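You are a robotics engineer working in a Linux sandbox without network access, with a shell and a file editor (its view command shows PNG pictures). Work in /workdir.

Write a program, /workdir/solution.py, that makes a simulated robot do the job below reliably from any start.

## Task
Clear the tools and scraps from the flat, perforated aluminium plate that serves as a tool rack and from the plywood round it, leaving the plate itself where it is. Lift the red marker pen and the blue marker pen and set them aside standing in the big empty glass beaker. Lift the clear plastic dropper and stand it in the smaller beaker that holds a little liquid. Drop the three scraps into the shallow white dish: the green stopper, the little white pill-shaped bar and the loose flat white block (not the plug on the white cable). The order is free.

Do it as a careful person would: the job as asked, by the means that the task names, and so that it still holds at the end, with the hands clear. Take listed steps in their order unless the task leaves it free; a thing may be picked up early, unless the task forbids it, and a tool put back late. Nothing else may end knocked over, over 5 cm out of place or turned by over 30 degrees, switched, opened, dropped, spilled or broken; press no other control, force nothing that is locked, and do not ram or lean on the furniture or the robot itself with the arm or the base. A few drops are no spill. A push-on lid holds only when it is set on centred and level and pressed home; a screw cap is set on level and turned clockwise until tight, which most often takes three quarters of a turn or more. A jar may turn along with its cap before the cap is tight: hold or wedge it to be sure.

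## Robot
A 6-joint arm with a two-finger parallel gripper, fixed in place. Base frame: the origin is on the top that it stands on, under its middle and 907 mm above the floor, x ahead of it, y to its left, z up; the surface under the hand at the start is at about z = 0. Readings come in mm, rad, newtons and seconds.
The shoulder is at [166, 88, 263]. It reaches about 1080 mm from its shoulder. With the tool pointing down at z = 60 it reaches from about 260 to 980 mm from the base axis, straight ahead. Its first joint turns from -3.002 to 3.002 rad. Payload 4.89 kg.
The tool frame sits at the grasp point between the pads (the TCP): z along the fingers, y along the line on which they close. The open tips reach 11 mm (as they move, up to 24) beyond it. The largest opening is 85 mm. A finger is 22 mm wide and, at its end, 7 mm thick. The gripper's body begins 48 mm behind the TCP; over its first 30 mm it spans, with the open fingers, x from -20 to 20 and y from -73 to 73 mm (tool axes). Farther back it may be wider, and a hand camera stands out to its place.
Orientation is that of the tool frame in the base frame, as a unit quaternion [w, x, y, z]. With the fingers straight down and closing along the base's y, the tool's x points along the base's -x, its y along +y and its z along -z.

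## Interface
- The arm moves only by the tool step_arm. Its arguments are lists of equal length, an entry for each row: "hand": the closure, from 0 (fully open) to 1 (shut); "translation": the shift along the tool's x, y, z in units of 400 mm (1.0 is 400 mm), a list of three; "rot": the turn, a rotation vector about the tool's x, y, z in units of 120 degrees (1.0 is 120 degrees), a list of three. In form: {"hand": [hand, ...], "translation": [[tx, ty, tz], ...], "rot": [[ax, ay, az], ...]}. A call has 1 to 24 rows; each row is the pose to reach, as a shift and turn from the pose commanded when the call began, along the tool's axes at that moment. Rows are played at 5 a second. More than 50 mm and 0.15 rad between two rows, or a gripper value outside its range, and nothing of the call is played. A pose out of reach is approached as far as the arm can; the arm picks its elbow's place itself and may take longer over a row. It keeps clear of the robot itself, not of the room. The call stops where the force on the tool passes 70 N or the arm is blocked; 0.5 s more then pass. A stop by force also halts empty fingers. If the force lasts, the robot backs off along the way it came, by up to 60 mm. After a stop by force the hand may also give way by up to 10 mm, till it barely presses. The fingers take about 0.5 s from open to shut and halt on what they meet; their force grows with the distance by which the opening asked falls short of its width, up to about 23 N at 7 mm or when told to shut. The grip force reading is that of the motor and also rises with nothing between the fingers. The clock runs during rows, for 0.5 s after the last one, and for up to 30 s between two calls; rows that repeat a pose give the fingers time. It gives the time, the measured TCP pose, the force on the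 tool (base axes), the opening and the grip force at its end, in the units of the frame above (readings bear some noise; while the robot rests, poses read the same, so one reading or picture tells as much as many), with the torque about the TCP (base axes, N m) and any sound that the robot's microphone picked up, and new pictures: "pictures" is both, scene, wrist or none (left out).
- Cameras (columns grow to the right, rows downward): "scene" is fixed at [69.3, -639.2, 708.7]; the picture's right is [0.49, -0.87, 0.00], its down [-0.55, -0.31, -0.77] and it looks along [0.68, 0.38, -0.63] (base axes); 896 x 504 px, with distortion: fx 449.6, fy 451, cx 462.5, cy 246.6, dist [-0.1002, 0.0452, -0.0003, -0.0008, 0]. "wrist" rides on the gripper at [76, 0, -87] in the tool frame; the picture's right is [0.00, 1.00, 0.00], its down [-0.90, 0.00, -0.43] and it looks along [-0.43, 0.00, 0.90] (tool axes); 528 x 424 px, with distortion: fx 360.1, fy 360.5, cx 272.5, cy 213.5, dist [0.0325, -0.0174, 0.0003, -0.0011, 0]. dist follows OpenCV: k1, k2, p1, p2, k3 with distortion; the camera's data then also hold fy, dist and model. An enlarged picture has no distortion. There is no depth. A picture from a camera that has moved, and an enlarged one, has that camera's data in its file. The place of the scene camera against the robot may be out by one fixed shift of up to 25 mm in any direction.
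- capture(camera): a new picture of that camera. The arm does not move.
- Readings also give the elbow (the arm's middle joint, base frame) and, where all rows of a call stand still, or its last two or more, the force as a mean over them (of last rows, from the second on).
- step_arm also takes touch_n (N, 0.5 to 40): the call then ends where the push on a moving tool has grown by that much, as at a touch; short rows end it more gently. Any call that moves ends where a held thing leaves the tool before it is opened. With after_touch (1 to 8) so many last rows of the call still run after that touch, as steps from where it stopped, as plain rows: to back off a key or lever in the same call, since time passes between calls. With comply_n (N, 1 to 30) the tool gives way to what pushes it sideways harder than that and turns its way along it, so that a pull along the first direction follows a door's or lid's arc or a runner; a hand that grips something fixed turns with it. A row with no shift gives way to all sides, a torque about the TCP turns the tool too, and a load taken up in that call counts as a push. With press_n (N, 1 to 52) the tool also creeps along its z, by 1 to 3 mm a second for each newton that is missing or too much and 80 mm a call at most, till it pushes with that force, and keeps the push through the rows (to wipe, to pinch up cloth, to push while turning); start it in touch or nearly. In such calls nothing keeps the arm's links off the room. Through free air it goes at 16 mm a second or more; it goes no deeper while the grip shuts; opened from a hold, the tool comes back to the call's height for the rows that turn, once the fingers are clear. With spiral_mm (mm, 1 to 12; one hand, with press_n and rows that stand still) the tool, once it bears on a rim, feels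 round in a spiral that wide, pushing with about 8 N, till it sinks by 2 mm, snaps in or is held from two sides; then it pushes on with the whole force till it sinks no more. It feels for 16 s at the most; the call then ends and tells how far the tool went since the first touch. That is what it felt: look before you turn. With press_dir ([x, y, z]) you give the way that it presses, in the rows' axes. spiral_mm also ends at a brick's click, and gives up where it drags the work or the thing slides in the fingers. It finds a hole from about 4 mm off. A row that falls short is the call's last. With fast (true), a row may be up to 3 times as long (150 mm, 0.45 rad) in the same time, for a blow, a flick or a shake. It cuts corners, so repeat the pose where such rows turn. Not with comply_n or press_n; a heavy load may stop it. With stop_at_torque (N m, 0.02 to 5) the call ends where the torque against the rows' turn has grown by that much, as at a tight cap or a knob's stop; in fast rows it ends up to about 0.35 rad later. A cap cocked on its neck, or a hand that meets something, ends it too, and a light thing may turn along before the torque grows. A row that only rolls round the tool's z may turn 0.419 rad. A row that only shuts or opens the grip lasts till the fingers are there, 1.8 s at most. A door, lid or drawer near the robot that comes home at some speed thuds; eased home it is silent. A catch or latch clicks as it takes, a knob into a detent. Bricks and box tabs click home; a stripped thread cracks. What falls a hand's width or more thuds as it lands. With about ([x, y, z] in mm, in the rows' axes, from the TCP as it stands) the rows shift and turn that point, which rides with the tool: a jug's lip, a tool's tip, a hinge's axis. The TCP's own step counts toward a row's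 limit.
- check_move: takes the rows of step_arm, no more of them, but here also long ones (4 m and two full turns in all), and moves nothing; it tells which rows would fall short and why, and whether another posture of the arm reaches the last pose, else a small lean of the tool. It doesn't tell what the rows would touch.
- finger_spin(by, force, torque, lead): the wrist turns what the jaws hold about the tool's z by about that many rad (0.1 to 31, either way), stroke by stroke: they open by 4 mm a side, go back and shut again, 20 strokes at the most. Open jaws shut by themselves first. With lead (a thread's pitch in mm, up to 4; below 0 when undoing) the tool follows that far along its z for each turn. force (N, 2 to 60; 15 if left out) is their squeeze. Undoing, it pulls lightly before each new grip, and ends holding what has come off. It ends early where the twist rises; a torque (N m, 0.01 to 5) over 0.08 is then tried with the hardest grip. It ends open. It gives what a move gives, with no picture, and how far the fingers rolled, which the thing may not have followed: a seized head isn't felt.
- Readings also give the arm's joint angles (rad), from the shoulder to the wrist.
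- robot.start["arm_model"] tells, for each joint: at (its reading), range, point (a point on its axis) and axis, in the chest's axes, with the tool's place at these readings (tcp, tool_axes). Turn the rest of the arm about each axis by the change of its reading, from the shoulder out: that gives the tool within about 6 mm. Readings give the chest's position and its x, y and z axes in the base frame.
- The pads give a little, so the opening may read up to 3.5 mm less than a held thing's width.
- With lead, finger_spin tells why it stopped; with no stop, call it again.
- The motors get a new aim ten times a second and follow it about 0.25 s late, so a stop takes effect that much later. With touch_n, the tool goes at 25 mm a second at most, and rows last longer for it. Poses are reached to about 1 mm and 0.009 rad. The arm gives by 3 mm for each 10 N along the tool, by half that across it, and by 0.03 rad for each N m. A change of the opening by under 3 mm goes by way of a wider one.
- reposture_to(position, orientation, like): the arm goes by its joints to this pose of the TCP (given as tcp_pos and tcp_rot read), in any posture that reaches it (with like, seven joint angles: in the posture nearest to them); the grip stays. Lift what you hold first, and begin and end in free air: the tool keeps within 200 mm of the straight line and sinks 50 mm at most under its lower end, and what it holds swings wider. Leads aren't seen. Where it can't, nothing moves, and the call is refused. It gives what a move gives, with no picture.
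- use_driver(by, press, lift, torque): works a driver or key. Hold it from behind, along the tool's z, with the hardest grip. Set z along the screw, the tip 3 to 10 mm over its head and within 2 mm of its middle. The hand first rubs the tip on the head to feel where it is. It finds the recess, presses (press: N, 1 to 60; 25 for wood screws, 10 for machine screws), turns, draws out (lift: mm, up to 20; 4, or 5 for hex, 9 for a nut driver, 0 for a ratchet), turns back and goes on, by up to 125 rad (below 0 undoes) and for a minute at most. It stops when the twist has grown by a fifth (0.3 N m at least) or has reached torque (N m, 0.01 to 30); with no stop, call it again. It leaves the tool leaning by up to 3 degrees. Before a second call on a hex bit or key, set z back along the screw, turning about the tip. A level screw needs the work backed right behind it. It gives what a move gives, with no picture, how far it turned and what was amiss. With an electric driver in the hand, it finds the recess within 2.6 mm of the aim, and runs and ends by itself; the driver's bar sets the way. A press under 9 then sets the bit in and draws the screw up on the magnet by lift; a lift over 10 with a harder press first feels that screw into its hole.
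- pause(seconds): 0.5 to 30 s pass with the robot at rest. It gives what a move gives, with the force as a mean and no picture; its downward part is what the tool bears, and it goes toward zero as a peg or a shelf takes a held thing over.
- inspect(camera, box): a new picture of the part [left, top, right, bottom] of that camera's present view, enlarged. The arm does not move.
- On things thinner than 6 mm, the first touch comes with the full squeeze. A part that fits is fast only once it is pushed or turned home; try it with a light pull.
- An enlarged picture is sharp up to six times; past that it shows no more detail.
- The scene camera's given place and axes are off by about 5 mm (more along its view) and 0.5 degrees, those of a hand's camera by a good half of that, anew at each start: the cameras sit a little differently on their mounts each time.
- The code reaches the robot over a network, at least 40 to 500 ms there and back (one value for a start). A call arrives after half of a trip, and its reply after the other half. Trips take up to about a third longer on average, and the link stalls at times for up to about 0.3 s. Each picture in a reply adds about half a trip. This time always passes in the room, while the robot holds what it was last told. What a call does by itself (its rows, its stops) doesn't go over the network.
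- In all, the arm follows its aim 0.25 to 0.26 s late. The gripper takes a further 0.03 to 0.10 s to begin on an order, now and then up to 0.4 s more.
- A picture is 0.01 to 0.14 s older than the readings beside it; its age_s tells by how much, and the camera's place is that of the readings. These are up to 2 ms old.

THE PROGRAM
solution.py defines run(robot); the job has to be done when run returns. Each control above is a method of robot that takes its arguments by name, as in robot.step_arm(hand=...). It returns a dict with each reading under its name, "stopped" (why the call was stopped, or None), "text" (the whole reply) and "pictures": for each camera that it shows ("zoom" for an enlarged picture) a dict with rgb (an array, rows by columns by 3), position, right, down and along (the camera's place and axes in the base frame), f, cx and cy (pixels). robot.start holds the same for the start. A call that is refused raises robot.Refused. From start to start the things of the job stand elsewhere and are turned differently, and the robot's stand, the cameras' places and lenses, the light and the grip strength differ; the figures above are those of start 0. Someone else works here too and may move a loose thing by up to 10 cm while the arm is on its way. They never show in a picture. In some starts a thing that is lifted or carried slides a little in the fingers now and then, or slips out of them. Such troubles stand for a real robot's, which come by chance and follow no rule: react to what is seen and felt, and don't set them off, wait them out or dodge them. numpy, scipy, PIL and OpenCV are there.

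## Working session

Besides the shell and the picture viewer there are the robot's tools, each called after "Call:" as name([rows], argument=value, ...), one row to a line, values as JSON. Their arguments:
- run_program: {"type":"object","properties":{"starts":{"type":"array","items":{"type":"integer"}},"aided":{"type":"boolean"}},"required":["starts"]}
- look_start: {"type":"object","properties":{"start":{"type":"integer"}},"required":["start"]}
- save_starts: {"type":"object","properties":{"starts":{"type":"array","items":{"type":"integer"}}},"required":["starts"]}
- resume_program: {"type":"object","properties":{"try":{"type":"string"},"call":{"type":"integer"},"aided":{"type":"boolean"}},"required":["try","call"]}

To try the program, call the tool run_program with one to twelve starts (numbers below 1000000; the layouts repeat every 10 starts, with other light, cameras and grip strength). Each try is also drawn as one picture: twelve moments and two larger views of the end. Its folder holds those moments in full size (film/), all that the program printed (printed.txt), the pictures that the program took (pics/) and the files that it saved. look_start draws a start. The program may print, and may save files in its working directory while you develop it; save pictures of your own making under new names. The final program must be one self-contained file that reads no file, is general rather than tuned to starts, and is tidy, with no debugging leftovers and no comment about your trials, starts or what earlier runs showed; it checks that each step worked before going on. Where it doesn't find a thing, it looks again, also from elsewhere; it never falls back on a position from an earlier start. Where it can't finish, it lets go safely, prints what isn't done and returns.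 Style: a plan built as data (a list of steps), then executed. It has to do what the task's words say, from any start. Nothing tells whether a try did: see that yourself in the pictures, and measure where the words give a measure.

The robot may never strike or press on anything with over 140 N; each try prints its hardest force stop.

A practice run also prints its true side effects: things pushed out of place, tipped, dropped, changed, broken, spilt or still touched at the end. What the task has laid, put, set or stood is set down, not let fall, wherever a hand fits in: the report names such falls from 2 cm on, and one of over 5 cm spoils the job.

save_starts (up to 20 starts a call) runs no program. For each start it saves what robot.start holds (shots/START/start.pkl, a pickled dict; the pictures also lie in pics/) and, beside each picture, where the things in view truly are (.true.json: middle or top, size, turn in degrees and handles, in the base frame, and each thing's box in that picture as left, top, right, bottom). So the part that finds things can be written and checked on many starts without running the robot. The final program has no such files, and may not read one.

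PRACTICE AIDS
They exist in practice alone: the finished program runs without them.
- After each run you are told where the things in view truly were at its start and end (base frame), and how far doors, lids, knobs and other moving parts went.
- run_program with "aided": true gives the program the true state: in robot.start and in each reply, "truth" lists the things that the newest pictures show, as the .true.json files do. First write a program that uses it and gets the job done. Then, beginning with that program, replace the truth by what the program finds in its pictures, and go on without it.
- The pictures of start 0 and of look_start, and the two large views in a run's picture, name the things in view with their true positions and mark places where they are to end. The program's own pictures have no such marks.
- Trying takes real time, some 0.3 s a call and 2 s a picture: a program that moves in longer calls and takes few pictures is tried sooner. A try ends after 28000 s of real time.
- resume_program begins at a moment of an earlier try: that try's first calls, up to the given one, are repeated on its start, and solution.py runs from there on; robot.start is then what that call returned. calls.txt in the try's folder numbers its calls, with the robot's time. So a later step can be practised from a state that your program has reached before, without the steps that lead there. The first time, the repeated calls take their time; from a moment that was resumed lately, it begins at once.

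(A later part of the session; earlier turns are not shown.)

Call:
run_program(starts=[22,12,21,23,25,28,29], aided=true)

```text
start 22: the program ran to its end; ended at 514 s after 359 calls; force stops 0; side effects: none; picture: runs/010_start22/film.png
truly, at the start (base frame, mm): marker pen middle [848.0, -204.0, 21.0], turned 45.0 degrees; lab beaker middle [272.0, -318.0, 48.0], turned 92.0 degrees; marker pen middle [824.0, -336.0, 9.0], turned -102.0 degrees; dropper middle [811.0, -210.0, 7.0], turned 45.0 degrees; small beaker middle [451.0, -572.0, 37.0], turned -56.0 degrees; green tube stopper middle [888.0, -224.0, 22.0], turned -27.0 degrees; weighing boat middle [728.0, -389.0, 10.0], turned -45.0 degrees; white ptfe spacer middle [697.0, -197.0, 4.0], turned -122.0 degrees; large stir bar middle [971.0, -244.0, 4.0], turned -146.0 degrees; vial cap middle [552.0, -58.0, 65.0], turned -45.0 degrees; vial cap middle [539.0, -45.0, 65.0], turned -45.0 degrees; aluminum vial block middle [552.0, -96.0, 33.0], turned -45.0 degrees; sample vial middle [552.0, -58.0, 49.0], turned -45.0 degrees; sample vial middle [539.0, -45.0, 49.0], turned -45.0 degrees; open vial middle [442.0, -3.0, 58.0], turned -45.0 degrees; open vial middle [461.0, 16.0, 58.0], turned -45.0 degrees
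truly, at the end (base frame, mm): marker pen middle [276.0, -336.0, 70.0], turned 49.0 degrees; lab beaker middle [272.0, -318.0, 48.0], turned 92.0 degrees; marker pen middle [269.0, -303.0, 70.0], turned -98.0 degrees; dropper middle [436.0, -583.0, 72.0], turned 40.0 degrees; small beaker middle [451.0, -572.0, 37.0], turned -56.0 degrees; green tube stopper middle [702.0, -396.0, 14.0], turned -118.0 degrees; weighing boat middle [728.0, -389.0, 10.0], turned -45.0 degrees; white ptfe spacer middle [744.0, -397.0, 8.0], turned -28.0 degrees; large stir bar middle [722.0, -363.0, 8.0], turned 153.0 degrees; white data connector middle [659.0, -427.0, 4.0], turned -40.0 degrees
All things are in their places.

start 12: the program ran to its end; ended at 506 s after 358 calls; force stops 0; side effects: none; picture: runs/010_start12/film.png
truly, at the start (base frame, mm): marker pen middle [848.0, -205.0, 21.0], turned 45.0 degrees; lab beaker middle [272.0, -318.0, 48.0], turned 92.0 degrees; marker pen middle [824.0, -336.0, 9.0], turned -102.0 degrees; dropper middle [811.0, -210.0, 7.0], turned 45.0 degrees; small beaker middle [450.0, -572.0, 37.0], turned -56.0 degrees; green tube stopper middle [887.0, -224.0, 22.0], turned -27.0 degrees; weighing boat middle [728.0, -389.0, 10.0], turned -45.0 degrees; white ptfe spacer middle [697.0, -198.0, 4.0], turned -122.0 degrees; large stir bar middle [971.0, -244.0, 4.0], turned -146.0 degrees
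truly, at the end (base frame, mm): marker pen middle [272.0, -333.0, 70.0], turned 39.0 degrees; lab beaker middle [272.0, -318.0, 48.0], turned 92.0 degrees; marker pen middle [265.0, -303.0, 70.0], turned -94.0 degrees; dropper middle [433.0, -578.0, 72.0], turned 23.0 degrees; small beaker middle [450.0, -572.0, 37.0], turned -56.0 degrees; green tube stopper middle [703.0, -397.0, 14.0], turned -118.0 degrees; weighing boat middle [728.0, -389.0, 10.0], turned -45.0 degrees; white ptfe spacer middle [746.0, -400.0, 8.0], turned 151.0 degrees; large stir bar middle [722.0, -365.0, 8.0], turned 157.0 degrees; white data connector middle [659.0, -427.0, 4.0], turned -40.0 degrees
All things are in their places.

start 21: the program ran to its end; ended at 770 s after 463 calls; force stops 0; side effects: none; picture: runs/010_start21/film.png
truly, at the start (base frame, mm): marker pen middle [675.0, -193.0, 19.0], turned -28.0 degrees; lab beaker middle [338.0, -379.0, 48.0], turned -91.0 degrees; marker pen middle [848.0, -406.0, 15.0], turned -110.0 degrees; dropper middle [811.0, -280.0, 7.0], turned 45.0 degrees; small beaker middle [571.0, -623.0, 37.0], turned 144.0 degrees; green tube stopper middle [816.0, -343.0, 10.0], turned -156.0 degrees; weighing boat middle [729.0, -459.0, 10.0], turned -45.0 degrees; white ptfe spacer middle [669.0, -232.0, 4.0], turned -160.0 degrees; large stir bar middle [870.0, -315.0, 16.0], turned 42.0 degrees
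truly, at the end (base frame, mm): marker pen middle [319.0, -378.0, 71.0], turned -123.0 degrees; lab beaker middle [338.0, -379.0, 48.0], turned -91.0 degrees; marker pen middle [337.0, -393.0, 68.0], turned 42.0 degrees; dropper middle [557.0, -634.0, 72.0], turned 42.0 degrees; small beaker middle [571.0, -623.0, 37.0], turned 144.0 degrees; green tube stopper middle [702.0, -464.0, 14.0], turned -122.0 degrees; weighing boat middle [729.0, -460.0, 10.0], turned -45.0 degrees; white ptfe spacer middle [745.0, -471.0, 8.0], turned -32.0 degrees; large stir bar middle [723.0, -434.0, 8.0], turned -33.0 degrees; white data connector middle [659.0, -498.0, 4.0], turned -40.0 degrees
All things are in their places.

start 23: the program ran to its end; ended at 459 s after 338 calls; force stops 0; side effects: none; picture: runs/010_start23/film.png
truly, at the start (base frame, mm): marker pen middle [651.0, -325.0, 9.0], turned -130.0 degrees; lab beaker middle [309.0, -321.0, 48.0], turned 144.0 degrees; marker pen middle [806.0, -366.0, 9.0], turned -43.0 degrees; dropper middle [776.0, -245.0, 7.0], turned 45.0 degrees; small beaker middle [439.0, -609.0, 37.0], turned -140.0 degrees; green tube stopper middle [816.0, -322.0, 10.0], turned -103.0 degrees; weighing boat middle [693.0, -424.0, 10.0], turned -45.0 degrees; white ptfe spacer middle [610.0, -264.0, 4.0], turned 179.0 degrees
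truly, at the end (base frame, mm): marker pen middle [291.0, -335.0, 72.0], turned 112.0 degrees; lab beaker middle [307.0, -323.0, 48.0], turned 144.0 degrees; marker pen middle [301.0, -312.0, 69.0], turned -61.0 degrees; dropper middle [425.0, -620.0, 72.0], turned 29.0 degrees; small beaker middle [439.0, -609.0, 37.0], turned -140.0 degrees; green tube stopper middle [666.0, -433.0, 14.0], turned -122.0 degrees; weighing boat middle [693.0, -425.0, 10.0], turned -45.0 degrees; white ptfe spacer middle [708.0, -435.0, 8.0], turned 148.0 degrees; large stir bar middle [687.0, -400.0, 8.0], turned 148.0 degrees; white data connector middle [623.0, -463.0, 4.0], turned -40.0 degrees
All things are in their places.

start 25: the program ran to its end; ended at 449 s after 328 calls; force stops 0; side effects: none; picture: runs/010_start25/film.png
truly, at the start (base frame, mm): marker pen middle [788.0, -84.0, 20.0], turned 61.0 degrees; lab beaker middle [442.0, -264.0, 48.0], turned -127.0 degrees; marker pen middle [887.0, -242.0, 21.0], turned 48.0 degrees; dropper middle [776.0, -174.0, 7.0], turned 45.0 degrees; small beaker middle [411.0, -494.0, 37.0], turned 173.0 degrees; green tube stopper middle [798.0, -247.0, 10.0], turned -40.0 degrees; weighing boat middle [716.0, -358.0, 10.0], turned 45.0 degrees; white ptfe spacer middle [637.0, -166.0, 4.0], turned -31.0 degrees; large stir bar middle [840.0, -184.0, 16.0], turned 144.0 degrees; steel tweezers middle [480.0, 287.0, 18.0], turned 100.0 degrees; steel tweezers middle [512.0, 302.0, 18.0], turned 102.0 degrees; first tweezer leg middle [508.0, 289.0, 18.0], turned to 0.0 degrees (shut 0.0, open 4.0); second tweezer leg middle [477.0, 274.0, 18.0], turned to 0.0 degrees (shut 0.0, open 4.0);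 open vial middle [426.0, 51.0, 58.0], turned -45.0 degrees; vial cap middle [504.0, -10.0, 65.0], turned -45.0 degrees; solvent vial middle [751.0, 220.0, 67.0], turned -45.0 degrees
truly, at the end (base frame, mm): marker pen middle [441.0, -278.0, 68.0], turned 138.0 degrees; lab beaker middle [442.0, -265.0, 48.0], turned -127.0 degrees; marker pen middle [454.0, -252.0, 71.0], turned -125.0 degrees; dropper middle [396.0, -504.0, 72.0], turned 33.0 degrees; small beaker middle [411.0, -494.0, 37.0], turned 173.0 degrees; green tube stopper middle [690.0, -367.0, 14.0], turned -117.0 degrees; weighing boat middle [716.0, -358.0, 10.0], turned 45.0 degrees; white ptfe spacer middle [735.0, -367.0, 8.0], turned -26.0 degrees; large stir bar middle [708.0, -336.0, 8.0], turned 153.0 degrees; white data connector middle [623.0, -392.0, 4.0], turned -40.0 degrees
truly, parts that move: first tweezer leg turns from 0 (shut) to 4 (open) degrees: 0 at the start, 0 to 0 on the way, 0 at the end; second tweezer leg turns from 0 (shut) to 4 (open) degrees: 0 at the start, 0 to 0 on the way, 0 at the end
All things are in their places.

start 28: the program ran to its end; ended at 536 s after 345 calls; force stops 0; side effects: none; picture: runs/010_start28/film.png
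truly, at the start (base frame, mm): marker pen middle [679.0, -98.0, 9.0], turned -150.0 degrees; lab beaker middle [549.0, -568.0, 48.0], turned -130.0 degrees; marker pen middle [844.0, -271.0, 21.0], turned 45.0 degrees; dropper middle [574.0, -159.0, 12.0], turned -173.0 degrees; small beaker middle [286.0, -383.0, 37.0], turned 23.0 degrees; green tube stopper middle [827.0, -205.0, 22.0], turned -45.0 degrees; weighing boat middle [658.0, -389.0, 10.0], turned -45.0 degrees; white ptfe spacer middle [692.0, -280.0, 4.0], turned 2.0 degrees; large stir bar middle [750.0, -314.0, 4.0], turned 58.0 degrees; vial cap middle [468.0, -45.0, 65.0], turned -45.0 degrees; vial cap middle [481.0, -58.0, 65.0], turned -45.0 degrees; open vial middle [390.0, 16.0, 58.0], turned -45.0 degrees; sample vial middle [468.0, -45.0, 49.0], turned -45.0 degrees; open vial middle [371.0, -3.0, 58.0], turned -45.0 degrees; sample vial middle [481.0, -58.0, 49.0], turned -45.0 degrees; aluminum vial block middle [481.0, -96.0, 33.0], turned -45.0 degrees
truly, at the end (base frame, mm): marker pen middle [559.0, -586.0, 72.0], turned -160.0 degrees; lab beaker middle [549.0, -568.0, 48.0], turned -130.0 degrees; marker pen middle [540.0, -571.0, 67.0], turned 29.0 degrees; dropper middle [299.0, -398.0, 71.0], turned 125.0 degrees; small beaker middle [286.0, -383.0, 37.0], turned 23.0 degrees; green tube stopper middle [632.0, -396.0, 14.0], turned -121.0 degrees; weighing boat middle [658.0, -389.0, 10.0], turned -45.0 degrees; white ptfe spacer middle [675.0, -399.0, 8.0], turned 149.0 degrees; large stir bar middle [652.0, -364.0, 8.0], turned -31.0 degrees
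All things are in their places.

start 29: the program ran to its end; ended at 606 s after 332 calls; force stops 0; side effects: none; picture: runs/010_start29/film.png
truly, at the start (base frame, mm): marker pen middle [715.0, -207.0, 13.0], turned 106.0 degrees; lab beaker middle [357.0, -418.0, 48.0], turned -145.0 degrees; marker pen middle [816.0, -373.0, 16.0], turned -145.0 degrees; dropper middle [636.0, -357.0, 5.0], turned 17.0 degrees; small beaker middle [477.0, -533.0, 37.0], turned 42.0 degrees; green tube stopper middle [896.0, -243.0, 10.0], turned -41.0 degrees; weighing boat middle [693.0, -425.0, 10.0], turned -45.0 degrees; white ptfe spacer middle [768.0, -336.0, 4.0], turned -91.0 degrees; large stir bar middle [789.0, -295.0, 4.0], turned -124.0 degrees; vial cap middle [504.0, -80.0, 65.0], turned -45.0 degrees; vial cap middle [517.0, -93.0, 65.0], turned -45.0 degrees; open vial middle [407.0, -38.0, 58.0], turned -45.0 degrees; sample vial middle [504.0, -80.0, 49.0], turned -45.0 degrees; sample vial middle [517.0, -93.0, 49.0], turned -45.0 degrees; open vial middle [426.0, -19.0, 58.0], turned -45.0 degrees; aluminum vial block middle [516.0, -131.0, 33.0], turned -45.0 degrees
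truly, at the end (base frame, mm): marker pen middle [352.0, -400.0, 71.0], turned -21.0 degrees; lab beaker middle [357.0, -418.0, 48.0], turned -145.0 degrees; marker pen middle [360.0, -425.0, 68.0], turned 148.0 degrees; dropper middle [463.0, -547.0, 71.0], turned 51.0 degrees; small beaker middle [477.0, -533.0, 37.0], turned 42.0 degrees; green tube stopper middle [667.0, -431.0, 14.0], turned -122.0 degrees; weighing boat middle [693.0, -425.0, 10.0], turned -45.0 degrees; white ptfe spacer middle [710.0, -435.0, 8.0], turned -31.0 degrees; large stir bar middle [687.0, -399.0, 8.0], turned -30.0 degrees; white data connector middle [623.0, -462.0, 4.0], turned -40.0 degrees
All things are in their places.
```

```bash
cd /workdir/runs; for d in 010_*; do echo "== $d"; grep -E "SETBACK|STOPPED|CHECK|route|unreach|SHORT|PRINT|confirm dropper|in hand|grasp (bar|dropper)|shut|lowered" $d/notes.txt | cut -c1-210; done | head -c 28000
```

```text
== 010_start12
[47 105s] lowered, no touch
[48 107s] shut 13.8 29.7 [0.6, 0.6, 0.3] tipz 18.0
[55 119s] lowered 6.2 [-0.3, -0.4, 0.9] 13.8
[79 152s] lowered 0.9 [0.5, 0.1, 0.4] 33.1
[81 154s] shut 20.1 30.0 [-0.5, 0.2, 1.0] tipz -0.0
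[88 165s] lowered 9.7 [0.4, 0.1, 0.4] 20.1
[105 184s] grasp bar [ 966.3 -248.4   29. ] [-0.76 -0.61 -0.23] [ 0.18  0.14 -0.97] gap 19.9 sink 4.1 enough -0.8 cost 9.8 (-10, 10, 8.5, False, 0, 0.0, 0.0)
[105 184s] SETBACK bar there is too little room for the fingers
[123 218s] lowered, no touch
[124 220s] shut 16.9 29.5 [-0.6, 1.0, 1.4] tipz -0.3
[141 240s] in hand [-43.8   0.   31.8] [ 0.96 -0.   -0.29] -> [-43.6  -0.9  32.9] [ 0.95  0.01 -0.31] 0.77 False
[143 249s] lowered 9.1 [0.1, -0.4, -0.9] 16.9
[155 261s]   CHECK (row 8: the arm would meet the robot's body; short by 10.0 mm and 0.07 rad; no clear postu
[155 261s] unreachable [ 122. -301.  234.] [ 0.75 -0.   -0.67]
[156 261s]   CHECK (row 8: the arm would meet the robot's body; short by 14.0 mm and 0.122 rad; no clear post
[156 261s] unreachable [ 116. -295.  228.] [ 0.78 -0.04 -0.63]
[157 261s]   CHECK (row 11: the arm would meet the robot's body; short by 8.0 mm and 0.035 rad; no clear post
[157 261s] unreachable [ 159. -301.  264.] [ 0.5  -0.   -0.86]
[158 261s]   CHECK (row 7: the arm would meet the robot's body; short by 13.0 mm and 0.122 rad; no clear post
[158 261s] unreachable [ 110. -276.  216.] [ 0.82 -0.16 -0.55]
[159 261s]   CHECK (row 8: the arm would meet the robot's body; short by 7.0 mm and 0.052 rad; no clear postu
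[159 261s] unreachable [ 125. -308.  232.] [ 0.74  0.03 -0.67]
[160 261s]   CHECK (row 9: the arm would meet the robot's body; short by 3.0 mm and 0.017 rad; no clear postu
[160 261s] unreachable [ 145. -314.  250.] [ 0.61  0.07 -0.79]
[161 261s]   CHECK (row 11: the arm would meet the robot's body; short by 4.0 mm and 0.017 rad; no clear post
[161 261s] unreachable [ 163. -308.  262.] [ 0.5   0.03 -0.87]
[184 295s] lowered, no touch
[185 297s] shut 16.9 28.7 [-0.6, -0.7, -0.2] tipz 13.1
[201 316s] in hand [-48.2   0.   33.2] [ 0.96 -0.   -0.28] -> [-47.2  -0.1  36. ] [ 0.94 -0.   -0.33] 0.61 False
[212 324s] in hand [-47.2  -0.1  36. ] [ 0.94 -0.   -0.33] -> [-47.1  -0.2  35.9] [ 0.94 -0.   -0.33] 0.6 False
[215 335s] lowered 8.8 [-0.7, 0.2, 0.2] 16.9
[227 347s]   CHECK (row 13: the arm would meet the robot's body; short by 7.0 mm and 0.07 rad; no clear postu
[227 347s] unreachable [ 158. -301.  264.] [ 0.5  -0.   -0.86]
[228 347s]   CHECK (row 11: the arm would meet the robot's body; short by 4.0 mm and 0.052 rad; no clear post
[228 347s] unreachable [ 140. -308.  252.] [ 0.62  0.04 -0.78]
[229 347s]   CHECK (row 10: the arm would meet the robot's body; short by 7.0 mm and 0.105 rad; no clear post
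[229 347s] unreachable [ 121. -301.  234.] [ 0.75 -0.   -0.67]
[230 347s]   CHECK (row 9: the arm would meet the robot's body; short by 8.0 mm and 0.157 rad; no clear postu
[230 347s] unreachable [ 109. -276.  216.] [ 0.82 -0.17 -0.55]
[231 347s]   CHECK (row 13: the arm would meet the robot's body; short by 4.0 mm and 0.035 rad; no clear post
[231 347s] unreachable [ 162. -308.  262.] [ 0.5   0.03 -0.87]
[247 366s] grasp dropper [ 763.  -259.2   29.2] [-0.66 -0.66 -0.35] [ 0.25  0.25 -0.94] gap 25.7 sink 4.0 enough -2.0 cost 0.0 (-63, -45, 12.7, False, 1, 0.0, 0.38)
[254 379s] lowered 0.7 [0.5, 0.5, 0.8] 25.7
[256 382s] shut 12.7 28.7 [-0.2, 0.1, -0.2] tipz 0.3
[272 399s] in hand [-55.8   0.   44.8] [-0.92  0.    0.38] -> [-58.9   0.5  45.5] [-0.92  0.01  0.4 ] 0.52 False
[274 407s] lowered 8.2 [0.7, 0.8, -0.1] 12.7
[291 426s] confirm dropper (array([ 433., -580.,   71.]), array([ 0.54,  0.18, -0.82]), 0.57, 0.57)
[301 436s] grasp bar [ 964.9 -250.7   28.2] [-0.76 -0.49 -0.43] [ 0.32  0.3  -0.9 ] gap 18.9 sink 2.4 enough -2.5 cost 8.5 (-10, 10, 8.5, False, 0, 0.0, 0.0)
[308 451s] lowered 1.9 [-0.2, 0.1, 0.2] 18.9
[310 459s] shut 8.0 4.6 [1.0, -0.3, 0.2] tipz 0.9
[317 469s] lowered 8.8 [-0.6, 0.7, -0.2] 8.0
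[334 486s]   CHECK (row 8: the arm would meet the robot's body; short by 10.0 mm and 0.087 rad; no clear post
[334 486s] unreachable [ 121. -301.  234.] [ 0.75 -0.   -0.67]
[335 486s]   CHECK (row 7: the arm would meet the robot's body; short by 3.0 mm and 0.017 rad; no clear postu
[335 486s] unreachable [ 116. -296.  228.] [ 0.78 -0.04 -0.63]
[336 486s]   CHECK (row 11: the arm would meet the robot's body; short by 9.0 mm and 0.035 rad; no clear post
[336 486s] unreachable [ 158. -301.  264.] [ 0.5  -0.   -0.86]
[337 486s]   CHECK (row 7: the arm would meet the robot's body; short by 14.0 mm and 0.122 rad; no clear post
[337 486s] unreachable [ 110. -276.  216.] [ 0.82 -0.17 -0.55]
[338 486s]   CHECK (row 8: the arm would meet the robot's body; short by 8.0 mm and 0.07 rad; no clear postur
[338 486s] unreachable [ 125. -308.  232.] [ 0.74  0.03 -0.67]
[339 486s]   CHECK (row 9: the arm would meet the robot's body; short by 4.0 mm and 0.017 rad; no clear postu
[339 486s] unreachable [ 145. -315.  250.] [ 0.61  0.07 -0.79]
[340 486s]   CHECK (row 11: the arm would meet the robot's body; short by 5.0 mm and 0.017 rad; no clear post
[340 486s] unreachable [ 162. -308.  262.] [ 0.5   0.03 -0.87]
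[358 506s] confirm dropper (array([ 434., -580.,   71.]), array([ 0.54,  0.17, -0.83]), 0.58, 0.58)
[358 506s] PRINT All things are in their places.
== 010_start21
[46 104s] lowered, no touch
[47 106s] shut 14.0 40.6 [0.3, -0.4, 0.8] tipz 6.9
[54 116s] lowered 7.2 [0.6, -0.5, 0.8] 14.0
[79 158s] lowered 0.7 [0.1, 0.2, 0.7] 32.5
[81 161s] shut 20.0 41.0 [-0.1, 0.2, -0.7] tipz 0.5
[88 173s] lowered 7.1 [0.1, -0.3, -0.1] 20.0
[105 194s] grasp bar [ 872.3 -312.2   41.6] [-0.73 -0.68  0.01] [-0.   -0.01 -1.  ] gap 20.8 sink 5.9 enough 1.0 cost 0.9 (-10, 10, 8.5, False, 0, 0.0, 0.0)
[113 216s] lowered, no touch
[114 218s] shut 8.6 25.7 [-0.4, 0.4, 0.2] tipz 11.5
[121 229s] lowered 8.3 [-0.2, -0.2, 0.4] 8.6
[145 268s] lowered, no touch
[146 270s] shut 16.5 39.9 [0.2, 0.2, -0.1] tipz 11.8
[163 294s] in hand [-47.9  -0.   32. ] [ 0.96 -0.   -0.28] -> [-47.3  -0.8  31.7] [ 0.96  0.01 -0.28] 0.59 False
[165 303s] lowered 8.7 [-0.1, 0.7, 1.3] 16.5
[192 333s] SETBACK red pen there is too little room for the fingers
[203 347s] grasp dropper [ 763.8 -329.2   28.9] [-0.66 -0.67 -0.35] [ 0.25  0.25 -0.94] gap 25.7 sink 4.0 enough -2.0 cost 0.0 (-63, -45, 12.7, False, 1, 0.0, 0.38)
[210 361s] lowered 1.1 [0.0, -0.4, 0.7] 25.9
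[212 364s] shut 12.7 39.4 [0.9, 0.3, 0.4] tipz 0.6
[228 381s] in hand [-56.4   0.   45.5] [-0.92  0.    0.38] -> [-59.9   0.5  47.2] [-0.91  0.01  0.41] 0.62 False
[230 389s] lowered 6.9 [-0.2, 0.1, 0.1] 12.7
[247 410s] confirm dropper (array([ 558., -636.,   72.]), array([ 0.45,  0.36, -0.82]), 0.73, 0.73)
[264 438s] lowered, no touch
[265 439s] shut 17.1 40.6 [0.6, 1.2, 0.1] tipz 15.2
[281 459s] in hand [-33.7   0.   29. ] [ 0.96  0.   -0.29] -> [-35.4  -0.5  28.2] [ 0.96  0.01 -0.27] 0.64 False
[284 471s] lowered, no touch
[300 493s] in hand [-35.4  -0.5  28.2] [ 0.96  0.01 -0.27] -> [-35.1  -0.7  28.1] [ 0.96  0.01 -0.27] 0.65 False
[303 505s] lowered, no touch
[305 512s] SETBACK red pen it did not come to rest on the beaker's bottom
[310 525s] lowered 2.2 [0.1, -0.9, -0.5] 17.1
[330 554s] lowered, no touch
[331 556s] shut 16.7 39.9 [-0.3, 0.1, -0.5] tipz 16.7
[347 576s] in hand [-34.9  -0.   29.1] [ 0.96  0.   -0.26] -> [-35.5  -0.5  28.7] [ 0.97  0.   -0.25] 0.65 False
[350 588s] lowered, no touch
[366 611s] in hand [-35.5  -0.5  28.7] [ 0.97  0.   -0.25] -> [-34.9  -0.3  28.8] [ 0.97 -0.   -0.26] 0.65 False
[369 623s] lowered, no touch
[371 630s] SETBACK red pen it did not come to rest on the beaker's bottom
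[376 643s] lowered 1.9 [-0.5, -0.2, 0.4] 16.7
[396 674s] lowered 2.0 [-0.8, 0.0, 0.5] 34.8
[398 678s] shut 19.9 37.8 [0.1, 0.4, -0.2] tipz 0.5
[416 707s] in hand [-46.9  -0.   30.9] [-0.98 -0.    0.21] -> [-46.9  -0.   30.9] [-0.98 -0.    0.21] 0.87 True
[419 718s] lowered 4.8 [0.2, -0.5, 1.0] 19.9
[463 769s] confirm dropper (array([ 558., -635.,   71.]), array([ 0.44,  0.36, -0.82]), 0.74, 0.74)
[463 769s] PRINT All things are in their places.
== 010_start22
[47 107s] lowered, no touch
[48 108s] shut 13.9 30.0 [-0.5, 0.0, -1.0] tipz 17.6
[55 120s] lowered 8.8 [1.1, 0.0, 0.8] 13.9
[79 154s] lowered 1.3 [-0.3, -0.7, 0.2] 33.4
[81 157s] shut 20.0 30.2 [0.4, 0.2, 0.8] tipz 1.1
[88 169s] lowered 6.9 [0.7, -0.3, 0.8] 20.0
[105 188s] grasp bar [ 967.6 -245.5   29.1] [-0.8  -0.59 -0.11] [ 0.11  0.04 -0.99] gap 20.4 sink 5.0 enough 0.1 cost 6.8 (-10, 10, 8.5, False, 0, 0.0, 0.0)
[105 188s] SETBACK bar there is too little room for the fingers
[123 221s] lowered, no touch
[124 223s] shut 17.0 29.0 [-0.1, -0.7, 0.6] tipz 0.4
[141 244s] in hand [-43.  -0.  32.] [ 0.96  0.   -0.29] -> [-44.   -1.3  30.5] [ 0.97  0.02 -0.25] 0.58 False
[152 253s] in hand [-44.   -1.3  30.5] [ 0.97  0.02 -0.25] -> [-43.8  -1.3  31.7] [ 0.96  0.02 -0.28] 0.6 False
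[154 262s] lowered 8.7 [-0.1, 0.3, -0.3] 17.0
[166 274s]   CHECK (row 8: the arm would meet the robot's body; short by 9.0 mm and 0.07 rad; no clear postur
[166 274s] unreachable [ 121. -301.  234.] [ 0.75 -0.   -0.67]
[167 274s]   CHECK (row 8: the arm would meet the robot's body; short by 14.0 mm and 0.122 rad; no clear post
[167 274s] unreachable [ 116. -295.  228.] [ 0.78 -0.04 -0.63]
[168 274s]   CHECK (row 11: the arm would meet the robot's body; short by 8.0 mm and 0.035 rad; no clear post
[168 274s] unreachable [ 158. -301.  264.] [ 0.5  -0.   -0.86]
[169 274s]   CHECK (row 7: the arm would meet the robot's body; short by 14.0 mm and 0.122 rad; no clear post
[169 274s] unreachable [ 109. -275.  216.] [ 0.82 -0.17 -0.55]
[170 274s]   CHECK (row 8: the arm would meet the robot's body; short by 7.0 mm and 0.052 rad; no clear postu
[170 274s] unreachable [ 124. -307.  232.] [ 0.74  0.02 -0.67]
[171 274s]   CHECK (row 9: the arm would meet the robot's body; short by 3.0 mm and 0.017 rad; no clear postu
[171 274s] unreachable [ 144. -314.  250.] [ 0.61  0.07 -0.79]
[172 274s]   CHECK (row 11: the arm would meet the robot's body; short by 5.0 mm and 0.017 rad; no clear post
[172 274s] unreachable [ 162. -308.  262.] [ 0.5   0.03 -0.87]
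[195 308s] lowered, no touch
[196 310s] shut 16.8 28.1 [-0.1, -0.9, 0.8] tipz 10.2
[212 329s] in hand [-48.6   0.   32.2] [ 0.96  0.   -0.28] -> [-51.5   0.4  31.9] [ 0.96 -0.   -0.29] 0.5 False
[215 340s] lowered 10.2 [0.2, 0.5, 0.4] 16.8
[227 353s]   CHECK (row 12: the arm would meet the robot's body; short by 9.0 mm and 0.105 rad; no clear post
[227 353s] unreachable [ 149. -305.  258.] [ 0.57  0.03 -0.82]
[228 353s]   CHECK (row 11: the arm would meet the robot's body; short by 12.0 mm and 0.157 rad; no clear pos
[228 353s] unreachable [ 133. -306.  246.] [ 0.67  0.04 -0.74]
[229 353s]   CHECK (row 10: the arm would meet the robot's body; short by 10.0 mm and 0.157 rad; no clear pos
[229 353s] unreachable [ 121. -300.  234.] [ 0.75 -0.   -0.67]
[230 353s]   CHECK (row 9: the arm would meet the robot's body; short by 14.0 mm and 0.209 rad; no clear post
[230 353s] unreachable [ 110. -275.  216.] [ 0.82 -0.17 -0.55]
[231 353s]   CHECK (row 12: the arm would meet the robot's body; short by 7.0 mm and 0.07 rad; no clear postu
[231 353s] unreachable [ 153. -312.  256.] [ 0.56  0.06 -0.83]
[232 353s]   CHECK (row 15: the arm would meet the robot's body; short by 5.0 mm and 0.035 rad; no clear post
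[232 353s] unreachable [ 172. -299.  267.] [ 0.44 -0.03 -0.9 ]
[248 372s] grasp dropper [ 762.  -258.    28.6] [-0.66 -0.67 -0.35] [ 0.25  0.25 -0.94] gap 25.7 sink 4.0 enough -2.0 cost 0.0 (-63, -45, 12.7, False, 1, 0.0, 0.38)
[255 385s] lowered 1.6 [0.1, -0.3, 1.1] 25.7
[257 388s] shut 12.8 29.1 [-0.2, -0.2, -0.3] tipz 0.6
[273 406s] in hand [-55.5   0.   45.4] [-0.93 -0.    0.38] -> [-58.3   0.6  45.6] [-0.92  0.    0.39] 0.61 False
[275 413s] lowered 7.2 [0.0, -0.5, 0.7] 12.8
[292 432s] confirm dropper (array([ 435., -583.,   70.]), array([ 0.44,  0.34, -0.83]), 0.57, 0.57)
[302 442s] grasp bar [ 964.3 -248.5   26.6] [-0.74 -0.49 -0.46] [ 0.38  0.27 -0.89] gap 16.0 sink 2.2 enough -2.7 cost 10.2 (-10, 10, 8.5, False, 0, 0.0, 0.0)
[309 457s] lowered 4.4 [-0.7, -0.1, 1.1] 16.0
[311 465s] shut 7.4 6.7 [0.1, 0.2, 0.0] tipz 2.9
[318 476s] lowered 7.4 [0.2, 1.2, 0.1] 7.4
[335 493s]   CHECK (row 8: the arm would meet the robot's body; short by 10.0 mm and 0.087 rad; no clear post
[335 493s] unreachable [ 121. -301.  234.] [ 0.75 -0.   -0.67]
[336 493s]   CHECK (row 7: the arm would meet the robot's body; short by 4.0 mm and 0.035 rad; no clear postu
[336 493s] unreachable [ 116. -295.  228.] [ 0.78 -0.04 -0.63]
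[337 493s]   CHECK (row 11: the arm would meet the robot's body; short by 9.0 mm and 0.035 rad; no clear post
[337 493s] unreachable [ 158. -301.  264.] [ 0.5  -0.   -0.86]
[338 493s]   CHECK (row 7: the arm would meet the robot's body; short by 15.0 mm and 0.14 rad; no clear postu
[338 493s] unreachable [ 109. -276.  216.] [ 0.82 -0.17 -0.55]
[339 493s]   CHECK (row 8: the arm would meet the robot's body; short by 8.0 mm and 0.07 rad; no clear postur
[339 493s] unreachable [ 124. -308.  232.] [ 0.74  0.02 -0.67]
[340 493s]   CHECK (row 9: the arm would meet the robot's body; short by 4.0 mm and 0.017 rad; no clear postu
[340 493s] unreachable [ 144. -314.  250.] [ 0.61  0.07 -0.79]
[341 493s]   CHECK (row 11: the arm would meet the robot's body; short by 6.0 mm and 0.017 rad; no clear post
[341 493s] unreachable [ 162. -308.  262.] [ 0.5   0.03 -0.87]
[359 513s] confirm dropper (array([ 436., -583.,   70.]), array([ 0.45,  0.33, -0.83]), 0.58, 0.58)
[359 513s] PRINT All things are in their places.
== 010_start23
[46 98s] lowered 1.9 [0.3, -0.1, -0.2] 27.0
[48 101s] shut 14.1 31.0 [0.7, 0.2, 0.5] tipz 10.7
[55 111s] lowered 8.4 [0.1, -0.7, 0.4] 14.1
[79 140s] lowered 0.8 [-1.5, -1.0, 1.4] 32.4
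[81 143s] shut 19.9 31.0 [0.6, -0.1, 0.1] tipz -0.4
[88 152s] lowered 9.4 [0.0, 0.1, 0.5] 19.9
[105 170s] grasp bar [ 862.3 -330.1   41.7] [-0.49  0.87 -0.08] [ 0.04 -0.07 -1.  ] gap 21.5 sink 5.3 enough 0.4 cost 0.8 (-10, 10, 8.5, False, 0, 0.0, 0.0)
[112 186s] lowered, no touch
[113 194s] shut 8.9 6.8 [-0.8, 1.2, 1.0] tipz 11.9
[120 204s] lowered 8.0 [-0.8, 0.2, -0.4] 8.9
[144 240s] lowered, no touch
[145 242s] shut 16.7 29.7 [-0.2, -0.9, -0.5] tipz 0.7
[161 258s] in hand [-47.5   0.   33. ] [ 0.96  0.   -0.28] -> [-47.   -1.5  35.2] [ 0.94  0.02 -0.33] 0.66 False
[172 266s] in hand [-47.   -1.5  35.2] [ 0.94  0.02 -0.33] -> [-47.   -1.6  35. ] [ 0.94  0.01 -0.33] 0.7 False
[174 274s] lowered 9.9 [-0.4, 0.3, 0.3] 16.7
[186 285s]   CHECK (row 10: the arm would meet the robot's body; short by 12.0 mm and 0.105 rad; no clear pos
[186 285s] unreachable [ 157. -311.  236.] [ 0.74  0.03 -0.67]
[187 285s]   CHECK (row 11: the arm would meet the robot's body; short by 3.0 mm and 0.017 rad; no clear post
[187 285s] unreachable [ 177. -315.  254.] [ 0.61  0.05 -0.79]
[188 285s]   CHECK (row 15: the arm would meet the robot's body; short by 4.0 mm and 0.017 rad; no clear post
[188 285s] unreachable [ 195. -306.  266.] [ 0.49 -0.   -0.87]
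[189 285s]   CHECK (row 8: the arm would meet the robot's body; short by 6.0 mm and 0.07 rad; no clear postur
[189 285s] unreachable [ 144. -288.  217.] [ 0.82 -0.12 -0.55]
[190 285s]   CHECK (row 10: the arm would meet the robot's body; short by 9.0 mm and 0.087 rad; no clear post
[190 285s] unreachable [ 161. -317.  234.] [ 0.73  0.05 -0.68]
[191 285s]   CHECK (row 12: the arm would meet the robot's body; short by 7.0 mm and 0.035 rad; no clear post
[191 285s] unreachable [ 182. -322.  252.] [ 0.6   0.08 -0.8 ]
[192 285s]   CHECK (row 17: the arm would meet the robot's body; short by 4.0 mm and 0.017 rad; no clear post
[192 285s] unreachable [ 199. -313.  264.] [ 0.48  0.02 -0.88]
[216 318s] lowered 2.9 [1.0, -0.2, 1.1] 29.7
[218 321s] shut 16.9 29.5 [-0.7, -0.3, -0.1] tipz 2.9
[234 338s] in hand [-47.6   0.   35.9] [ 0.96 -0.   -0.26] -> [-50.   -1.1  35.7] [ 0.96  0.   -0.28] 0.59 False
[237 349s] lowered 7.3 [-0.1, 1.2, 0.6] 16.9
[249 360s]   CHECK (row 10: the arm would meet the robot's body; short by 13.0 mm and 0.122 rad; no clear pos
[249 360s] unreachable [ 154. -312.  236.] [ 0.74  0.03 -0.67]
[250 360s]   CHECK (row 11: the arm would meet the robot's body; short by 4.0 mm and 0.017 rad; no clear post
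[250 360s] unreachable [ 174. -317.  254.] [ 0.61  0.05 -0.79]
[251 360s]   CHECK (row 15: the arm would meet the robot's body; short by 5.0 mm and 0.035 rad; no clear post
[251 360s] unreachable [ 192. -308.  266.] [ 0.49 -0.   -0.87]
[267 377s] grasp dropper [ 727.9 -293.8   29. ] [-0.66 -0.66 -0.35] [ 0.25  0.25 -0.94] gap 25.7 sink 4.0 enough -2.0 cost 0.0 (-63, -45, 12.7, False, 1, 0.0, 0.38)
[274 389s] lowered 1.3 [0.3, 0.6, 1.1] 25.4
[276 392s] shut 12.4 29.7 [-0.4, 0.2, -0.3] tipz 0.5
[292 407s] in hand [-56.2  -0.   45.5] [-0.92 -0.    0.38] -> [-59.1  -0.5  48.5] [-0.9  -0.    0.44] 0.53 False
[294 414s] lowered 8.9 [0.3, -0.5, 0.4] 12.4
[311 432s] confirm dropper (array([ 424., -622.,   73.]), array([ 0.49,  0.25, -0.84]), 0.59, 0.59)
[338 458s] confirm dropper (array([ 424., -622.,   74.]), array([ 0.48,  0.25, -0.84]), 0.59, 0.59)
[338 458s] PRINT All things are in their places.
== 010_start25
[47 100s] lowered, no touch
[48 102s] shut 14.0 35.2 [-0.1, 0.6, 0.0] tipz 6.9
[55 113s] lowered 7.4 [0.7, 0.7, 0.9] 14.0
[79 142s] lowered 1.3 [-0.8, -0.1, -0.1] 32.6
[81 145s] shut 19.9 36.0 [0.2, -0.6, -0.2] tipz -0.1
[88 155s] lowered 7.1 [0.2, -0.1, 0.4] 19.9
[105 173s] grasp bar [ 838.3 -183.1   41.1] [-0.81  0.58 -0.02] [ 0.01 -0.01 -1.  ] gap 21.4 sink 5.8 enough 0.9 cost 0.0 (-10, 10, 8.5, False, 0, 0.0, 0.0)
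[112 190s] lowered 0.7 [-1.3, -0.3, 0.9] 22.1
[114 194s] shut 8.6 24.8 [0.4, 0.1, 1.5] tipz 12.3
[121 204s] lowered 7.5 [0.6, 0.3, 0.7] 8.6
[146 242s] lowered, no touch
[147 244s] shut 17.0 35.8 [0.1, 0.0, -0.6] tipz 13.5
[163 260s] in hand [-48.5   0.   33.1] [ 0.96  0.   -0.28] -> [-48.5   0.   33.1] [ 0.96  0.   -0.28] 0.88 True
[165 267s] lowered 15.6 [0.7, 0.2, 0.3] 17.0
[199 306s] lowered, no touch
[200 308s] shut 16.7 35.1 [0.7, 1.0, 0.1] tipz 9.2
[216 324s] in hand [-49.5   0.   33.4] [ 0.96 -0.   -0.28] -> [-48.6   0.   35.5] [ 0.95 -0.01 -0.33] 0.6 False
[227 332s] in hand [-48.6   0.   35.5] [ 0.95 -0.01 -0.33] -> [-48.5  -0.2  35.3] [ 0.94 -0.01 -0.33] 0.58 False
[230 342s] lowered 8.1 [0.4, 0.0, 0.7] 16.7
[257 371s] grasp dropper [ 726.3 -225.2   28.5] [-0.67 -0.68 -0.29] [ 0.21  0.21 -0.96] gap 23.8 sink 4.4 enough -1.6 cost 0.4 (-63, -45, 12.7, False, 1, 0.0, 0.38)
[264 383s] lowered 2.1 [-0.2, 0.6, -0.4] 24.2
[266 386s] shut 13.0 32.9 [-0.1, -0.3, 0.8] tipz 0.4
[282 402s] in hand [-59.7  -0.   43.3] [-0.94  0.    0.33] -> [-62.4   0.4  42.6] [-0.95  0.01  0.32] 0.57 False
[284 409s] lowered 6.9 [0.0, 0.7, -0.8] 13.0
[301 424s] confirm dropper (array([ 397., -506.,   71.]), array([ 0.5 ,  0.28, -0.82]), 0.64, 0.64)
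[328 449s] confirm dropper (array([ 394., -507.,   72.]), array([ 0.45,  0.24, -0.86]), 0.63, 0.63)
[328 449s] PRINT All things are in their places.
== 010_start28
[47 106s] lowered, no touch
[48 109s] shut 14.0 38.2 [-0.5, 0.0, 1.0] tipz 18.9
[55 120s] lowered 6.3 [0.3, 0.4, 0.1] 14.0
[79 155s] lowered, no touch
[80 158s] shut 19.7 37.7 [-1.1, -0.2, 5.5] tipz -0.1
[87 170s] lowered 9.0 [-0.6, -1.0, 0.4] 19.7
[104 190s] grasp bar [ 750.  -314.4   29.3] [-0.53 -0.84  0.  ] [-0. -0. -1.] gap 21.5 sink 5.9 enough 1.0 cost 0.0 (-10, 10, 8.5, False, 0, 0.0, 0.0)
[112 211s] lowered 0.6 [0.0, 0.2, 0.9] 21.6
[114 214s] shut 8.8 38.3 [-0.2, -0.4, 0.3] tipz 1.0
[121 225s] lowered 7.5 [0.3, -0.8, 0.9] 8.8
[146 266s] lowered, no touch
[147 268s] shut 16.9 37.7 [0.1, -0.6, -0.1] tipz 12.6
[163 285s] in hand [-48.6   0.   33.2] [ 0.96 -0.   -0.28] -> [-47.9  -0.7  36.1] [ 0.94  0.01 -0.34] 0.65 False
[174 294s] in hand [-47.9  -0.7  36.1] [ 0.94  0.01 -0.34] -> [-47.5  -1.   36. ] [ 0.94  0.02 -0.34] 0.65 False
[176 302s] lowered 9.7 [-0.1, -0.6, 0.4] 16.9
[211 355s] lowered, no touch
[212 357s] shut 16.8 37.9 [0.0, 0.8, 0.6] tipz 0.4
[229 381s] in hand [-42.7  -0.   31.2] [ 0.96  0.   -0.29] -> [-43.2   0.   33.5] [ 0.94  0.   -0.34] 0.63 False
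[240 389s] in hand [-43.2   0.   33.5] [ 0.94  0.   -0.34] -> [-44.2  -0.1  33.7] [ 0.94  0.   -0.34] 0.63 False
[243 401s] lowered 2.9 [-0.6, -0.1, -0.4] 16.8
[270 435s] grasp dropper [ 640.4 -150.2   28.4] [ 0.89  0.14 -0.44] [-0.43 -0.07 -0.9 ] gap 25.0 sink 4.1 enough -1.9 cost 0.1 (-63, -45, 12.7, False, 1, 0.0, 0.38)
[278 455s] lowered 2.0 [-0.8, 0.0, 1.4] 25.4
[280 458s] shut 13.0 34.0 [-0.1, 0.7, 0.1] tipz 0.5
[296 476s] in hand [-52.9  -0.   44.1] [-0.93 -0.    0.37] -> [-52.2  -0.1  45.7] [-0.92 -0.    0.4 ] 0.81 False
[298 484s] lowered 8.1 [-0.1, 0.2, 0.6] 13.0
[310 495s]   CHECK (row 8: the arm would meet the robot's body; short by 4.0 mm and 0.035 rad; no clear postu
[310 495s] unreachable [ 134. -326.  209.] [ 0.76 -0.3  -0.57]
[311 495s]   CHECK (row 8: the arm would meet the robot's body; short by 8.0 mm and 0.157 rad; no clear postu
[311 495s] unreachable [ 130. -368.  215.] [ 0.79 -0.03 -0.61]
[318 507s] confirm dropper (array([ 297., -398.,   70.]), array([-0.34,  0.42, -0.84]), 0.77, 0.77)
[345 536s] confirm dropper (array([ 296., -398.,   71.]), array([-0.35,  0.41, -0.84]), 0.78, 0.78)
[345 536s] PRINT All things are in their places.
== 010_start29
[47 118s] lowered 2.7 [-0.6, -0.3, 0.1] 26.2
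[49 122s] shut 14.0 30.8 [-0.6, 0.3, -0.1] tipz 9.3
[56 135s] lowered 6.9 [0.3, -0.3, 0.0] 14.0
[80 178s] lowered, no touch
[81 181s] shut 20.0 31.6 [0.6, 0.2, 3.2] tipz -0.3
[88 194s] lowered 7.0 [-0.6, -0.1, 1.2] 20.0
[105 217s] grasp bar [ 784.8 -301.5   29.4] [0.6  0.8  0.03] [ 0.02  0.02 -1.  ] gap 22.1 sink 5.8 enough 0.9 cost 1.2 (-10, 10, 8.5, False, 0, 0.0, 0.0)
[112 236s] lowered 0.9 [0.0, -0.2, 0.0] 21.7
[114 245s] shut 8.9 8.7 [-0.3, -0.7, 0.2] tipz 0.3
[121 258s] lowered 8.0 [-1.0, -1.0, 0.1] 8.9
[145 303s] lowered, no touch
[146 305s] shut 16.8 30.3 [-0.5, -0.3, 0.7] tipz 12.9
[163 330s] in hand [-48.   -0.   32.1] [ 0.96  0.   -0.27] -> [-48.   -0.1  31.5] [ 0.97 -0.   -0.26] 0.6 False
[165 340s] lowered 9.0 [0.2, -0.5, 1.5] 16.8
[177 355s]   CHECK (row 10: the arm would meet the robot's body; short by 9.0 mm and 0.07 rad; no clear postu
[177 355s] unreachable [ 221. -365.  219.] [ 0.7  -0.33 -0.63]
[178 355s]   CHECK (row 9: the arm would meet the robot's body; short by 9.0 mm and 0.052 rad; no clear postu
[178 355s] unreachable [ 206. -385.  209.] [ 0.8  -0.2  -0.57]
[179 355s]   CHECK (row 12: the arm would meet the robot's body; short by 8.0 mm and 0.105 rad; no clear post
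[179 355s] unreachable [ 203. -415.  210.] [ 0.82 -0.   -0.58]
[202 402s] lowered, no touch
[203 406s] shut 17.1 29.8 [-0.5, 0.0, 0.0] tipz 6.1
[220 433s] in hand [-49.    0.   32.8] [ 0.96 -0.   -0.29] -> [-49.8  -0.6  31.3] [ 0.96  0.   -0.27] 0.55 False
[223 446s] lowered 6.6 [0.4, 0.7, 1.1] 17.1
[250 486s] grasp dropper [ 567.2 -378.8   28.6] [-0.88 -0.25 -0.4 ] [ 0.36  0.16 -0.92] gap 24.5 sink 3.6 enough -2.4 cost 2.1 (-63, -45, 12.7, False, 1, 0.0, 0.38)
[257 503s] lowered 2.4 [0.0, -0.2, 0.8] 24.1
[259 506s] shut 12.8 27.2 [0.1, -0.6, -0.1] tipz 0.5
[275 526s] in hand [-56.8  -0.   50.7] [-0.9  -0.    0.43] -> [-58.7  -2.9  50.5] [-0.9  -0.04  0.43] 0.66 False
[286 539s] in hand [-58.7  -2.9  50.5] [-0.9  -0.04  0.43] -> [-59.4  -3.1  50.5] [-0.9  -0.04  0.43] 0.77 False
[288 548s] lowered 5.4 [-0.8, 0.0, -0.8] 12.8
[305 571s] confirm dropper (array([ 466., -550.,   72.]), array([ 0.4 ,  0.36, -0.84]), 0.63, 0.63)
[332 605s] confirm dropper (array([ 466., -549.,   72.]), array([ 0.4 ,  0.38, -0.84]), 0.64, 0.64)
[332 605s] PRINT All things are in their places.
```

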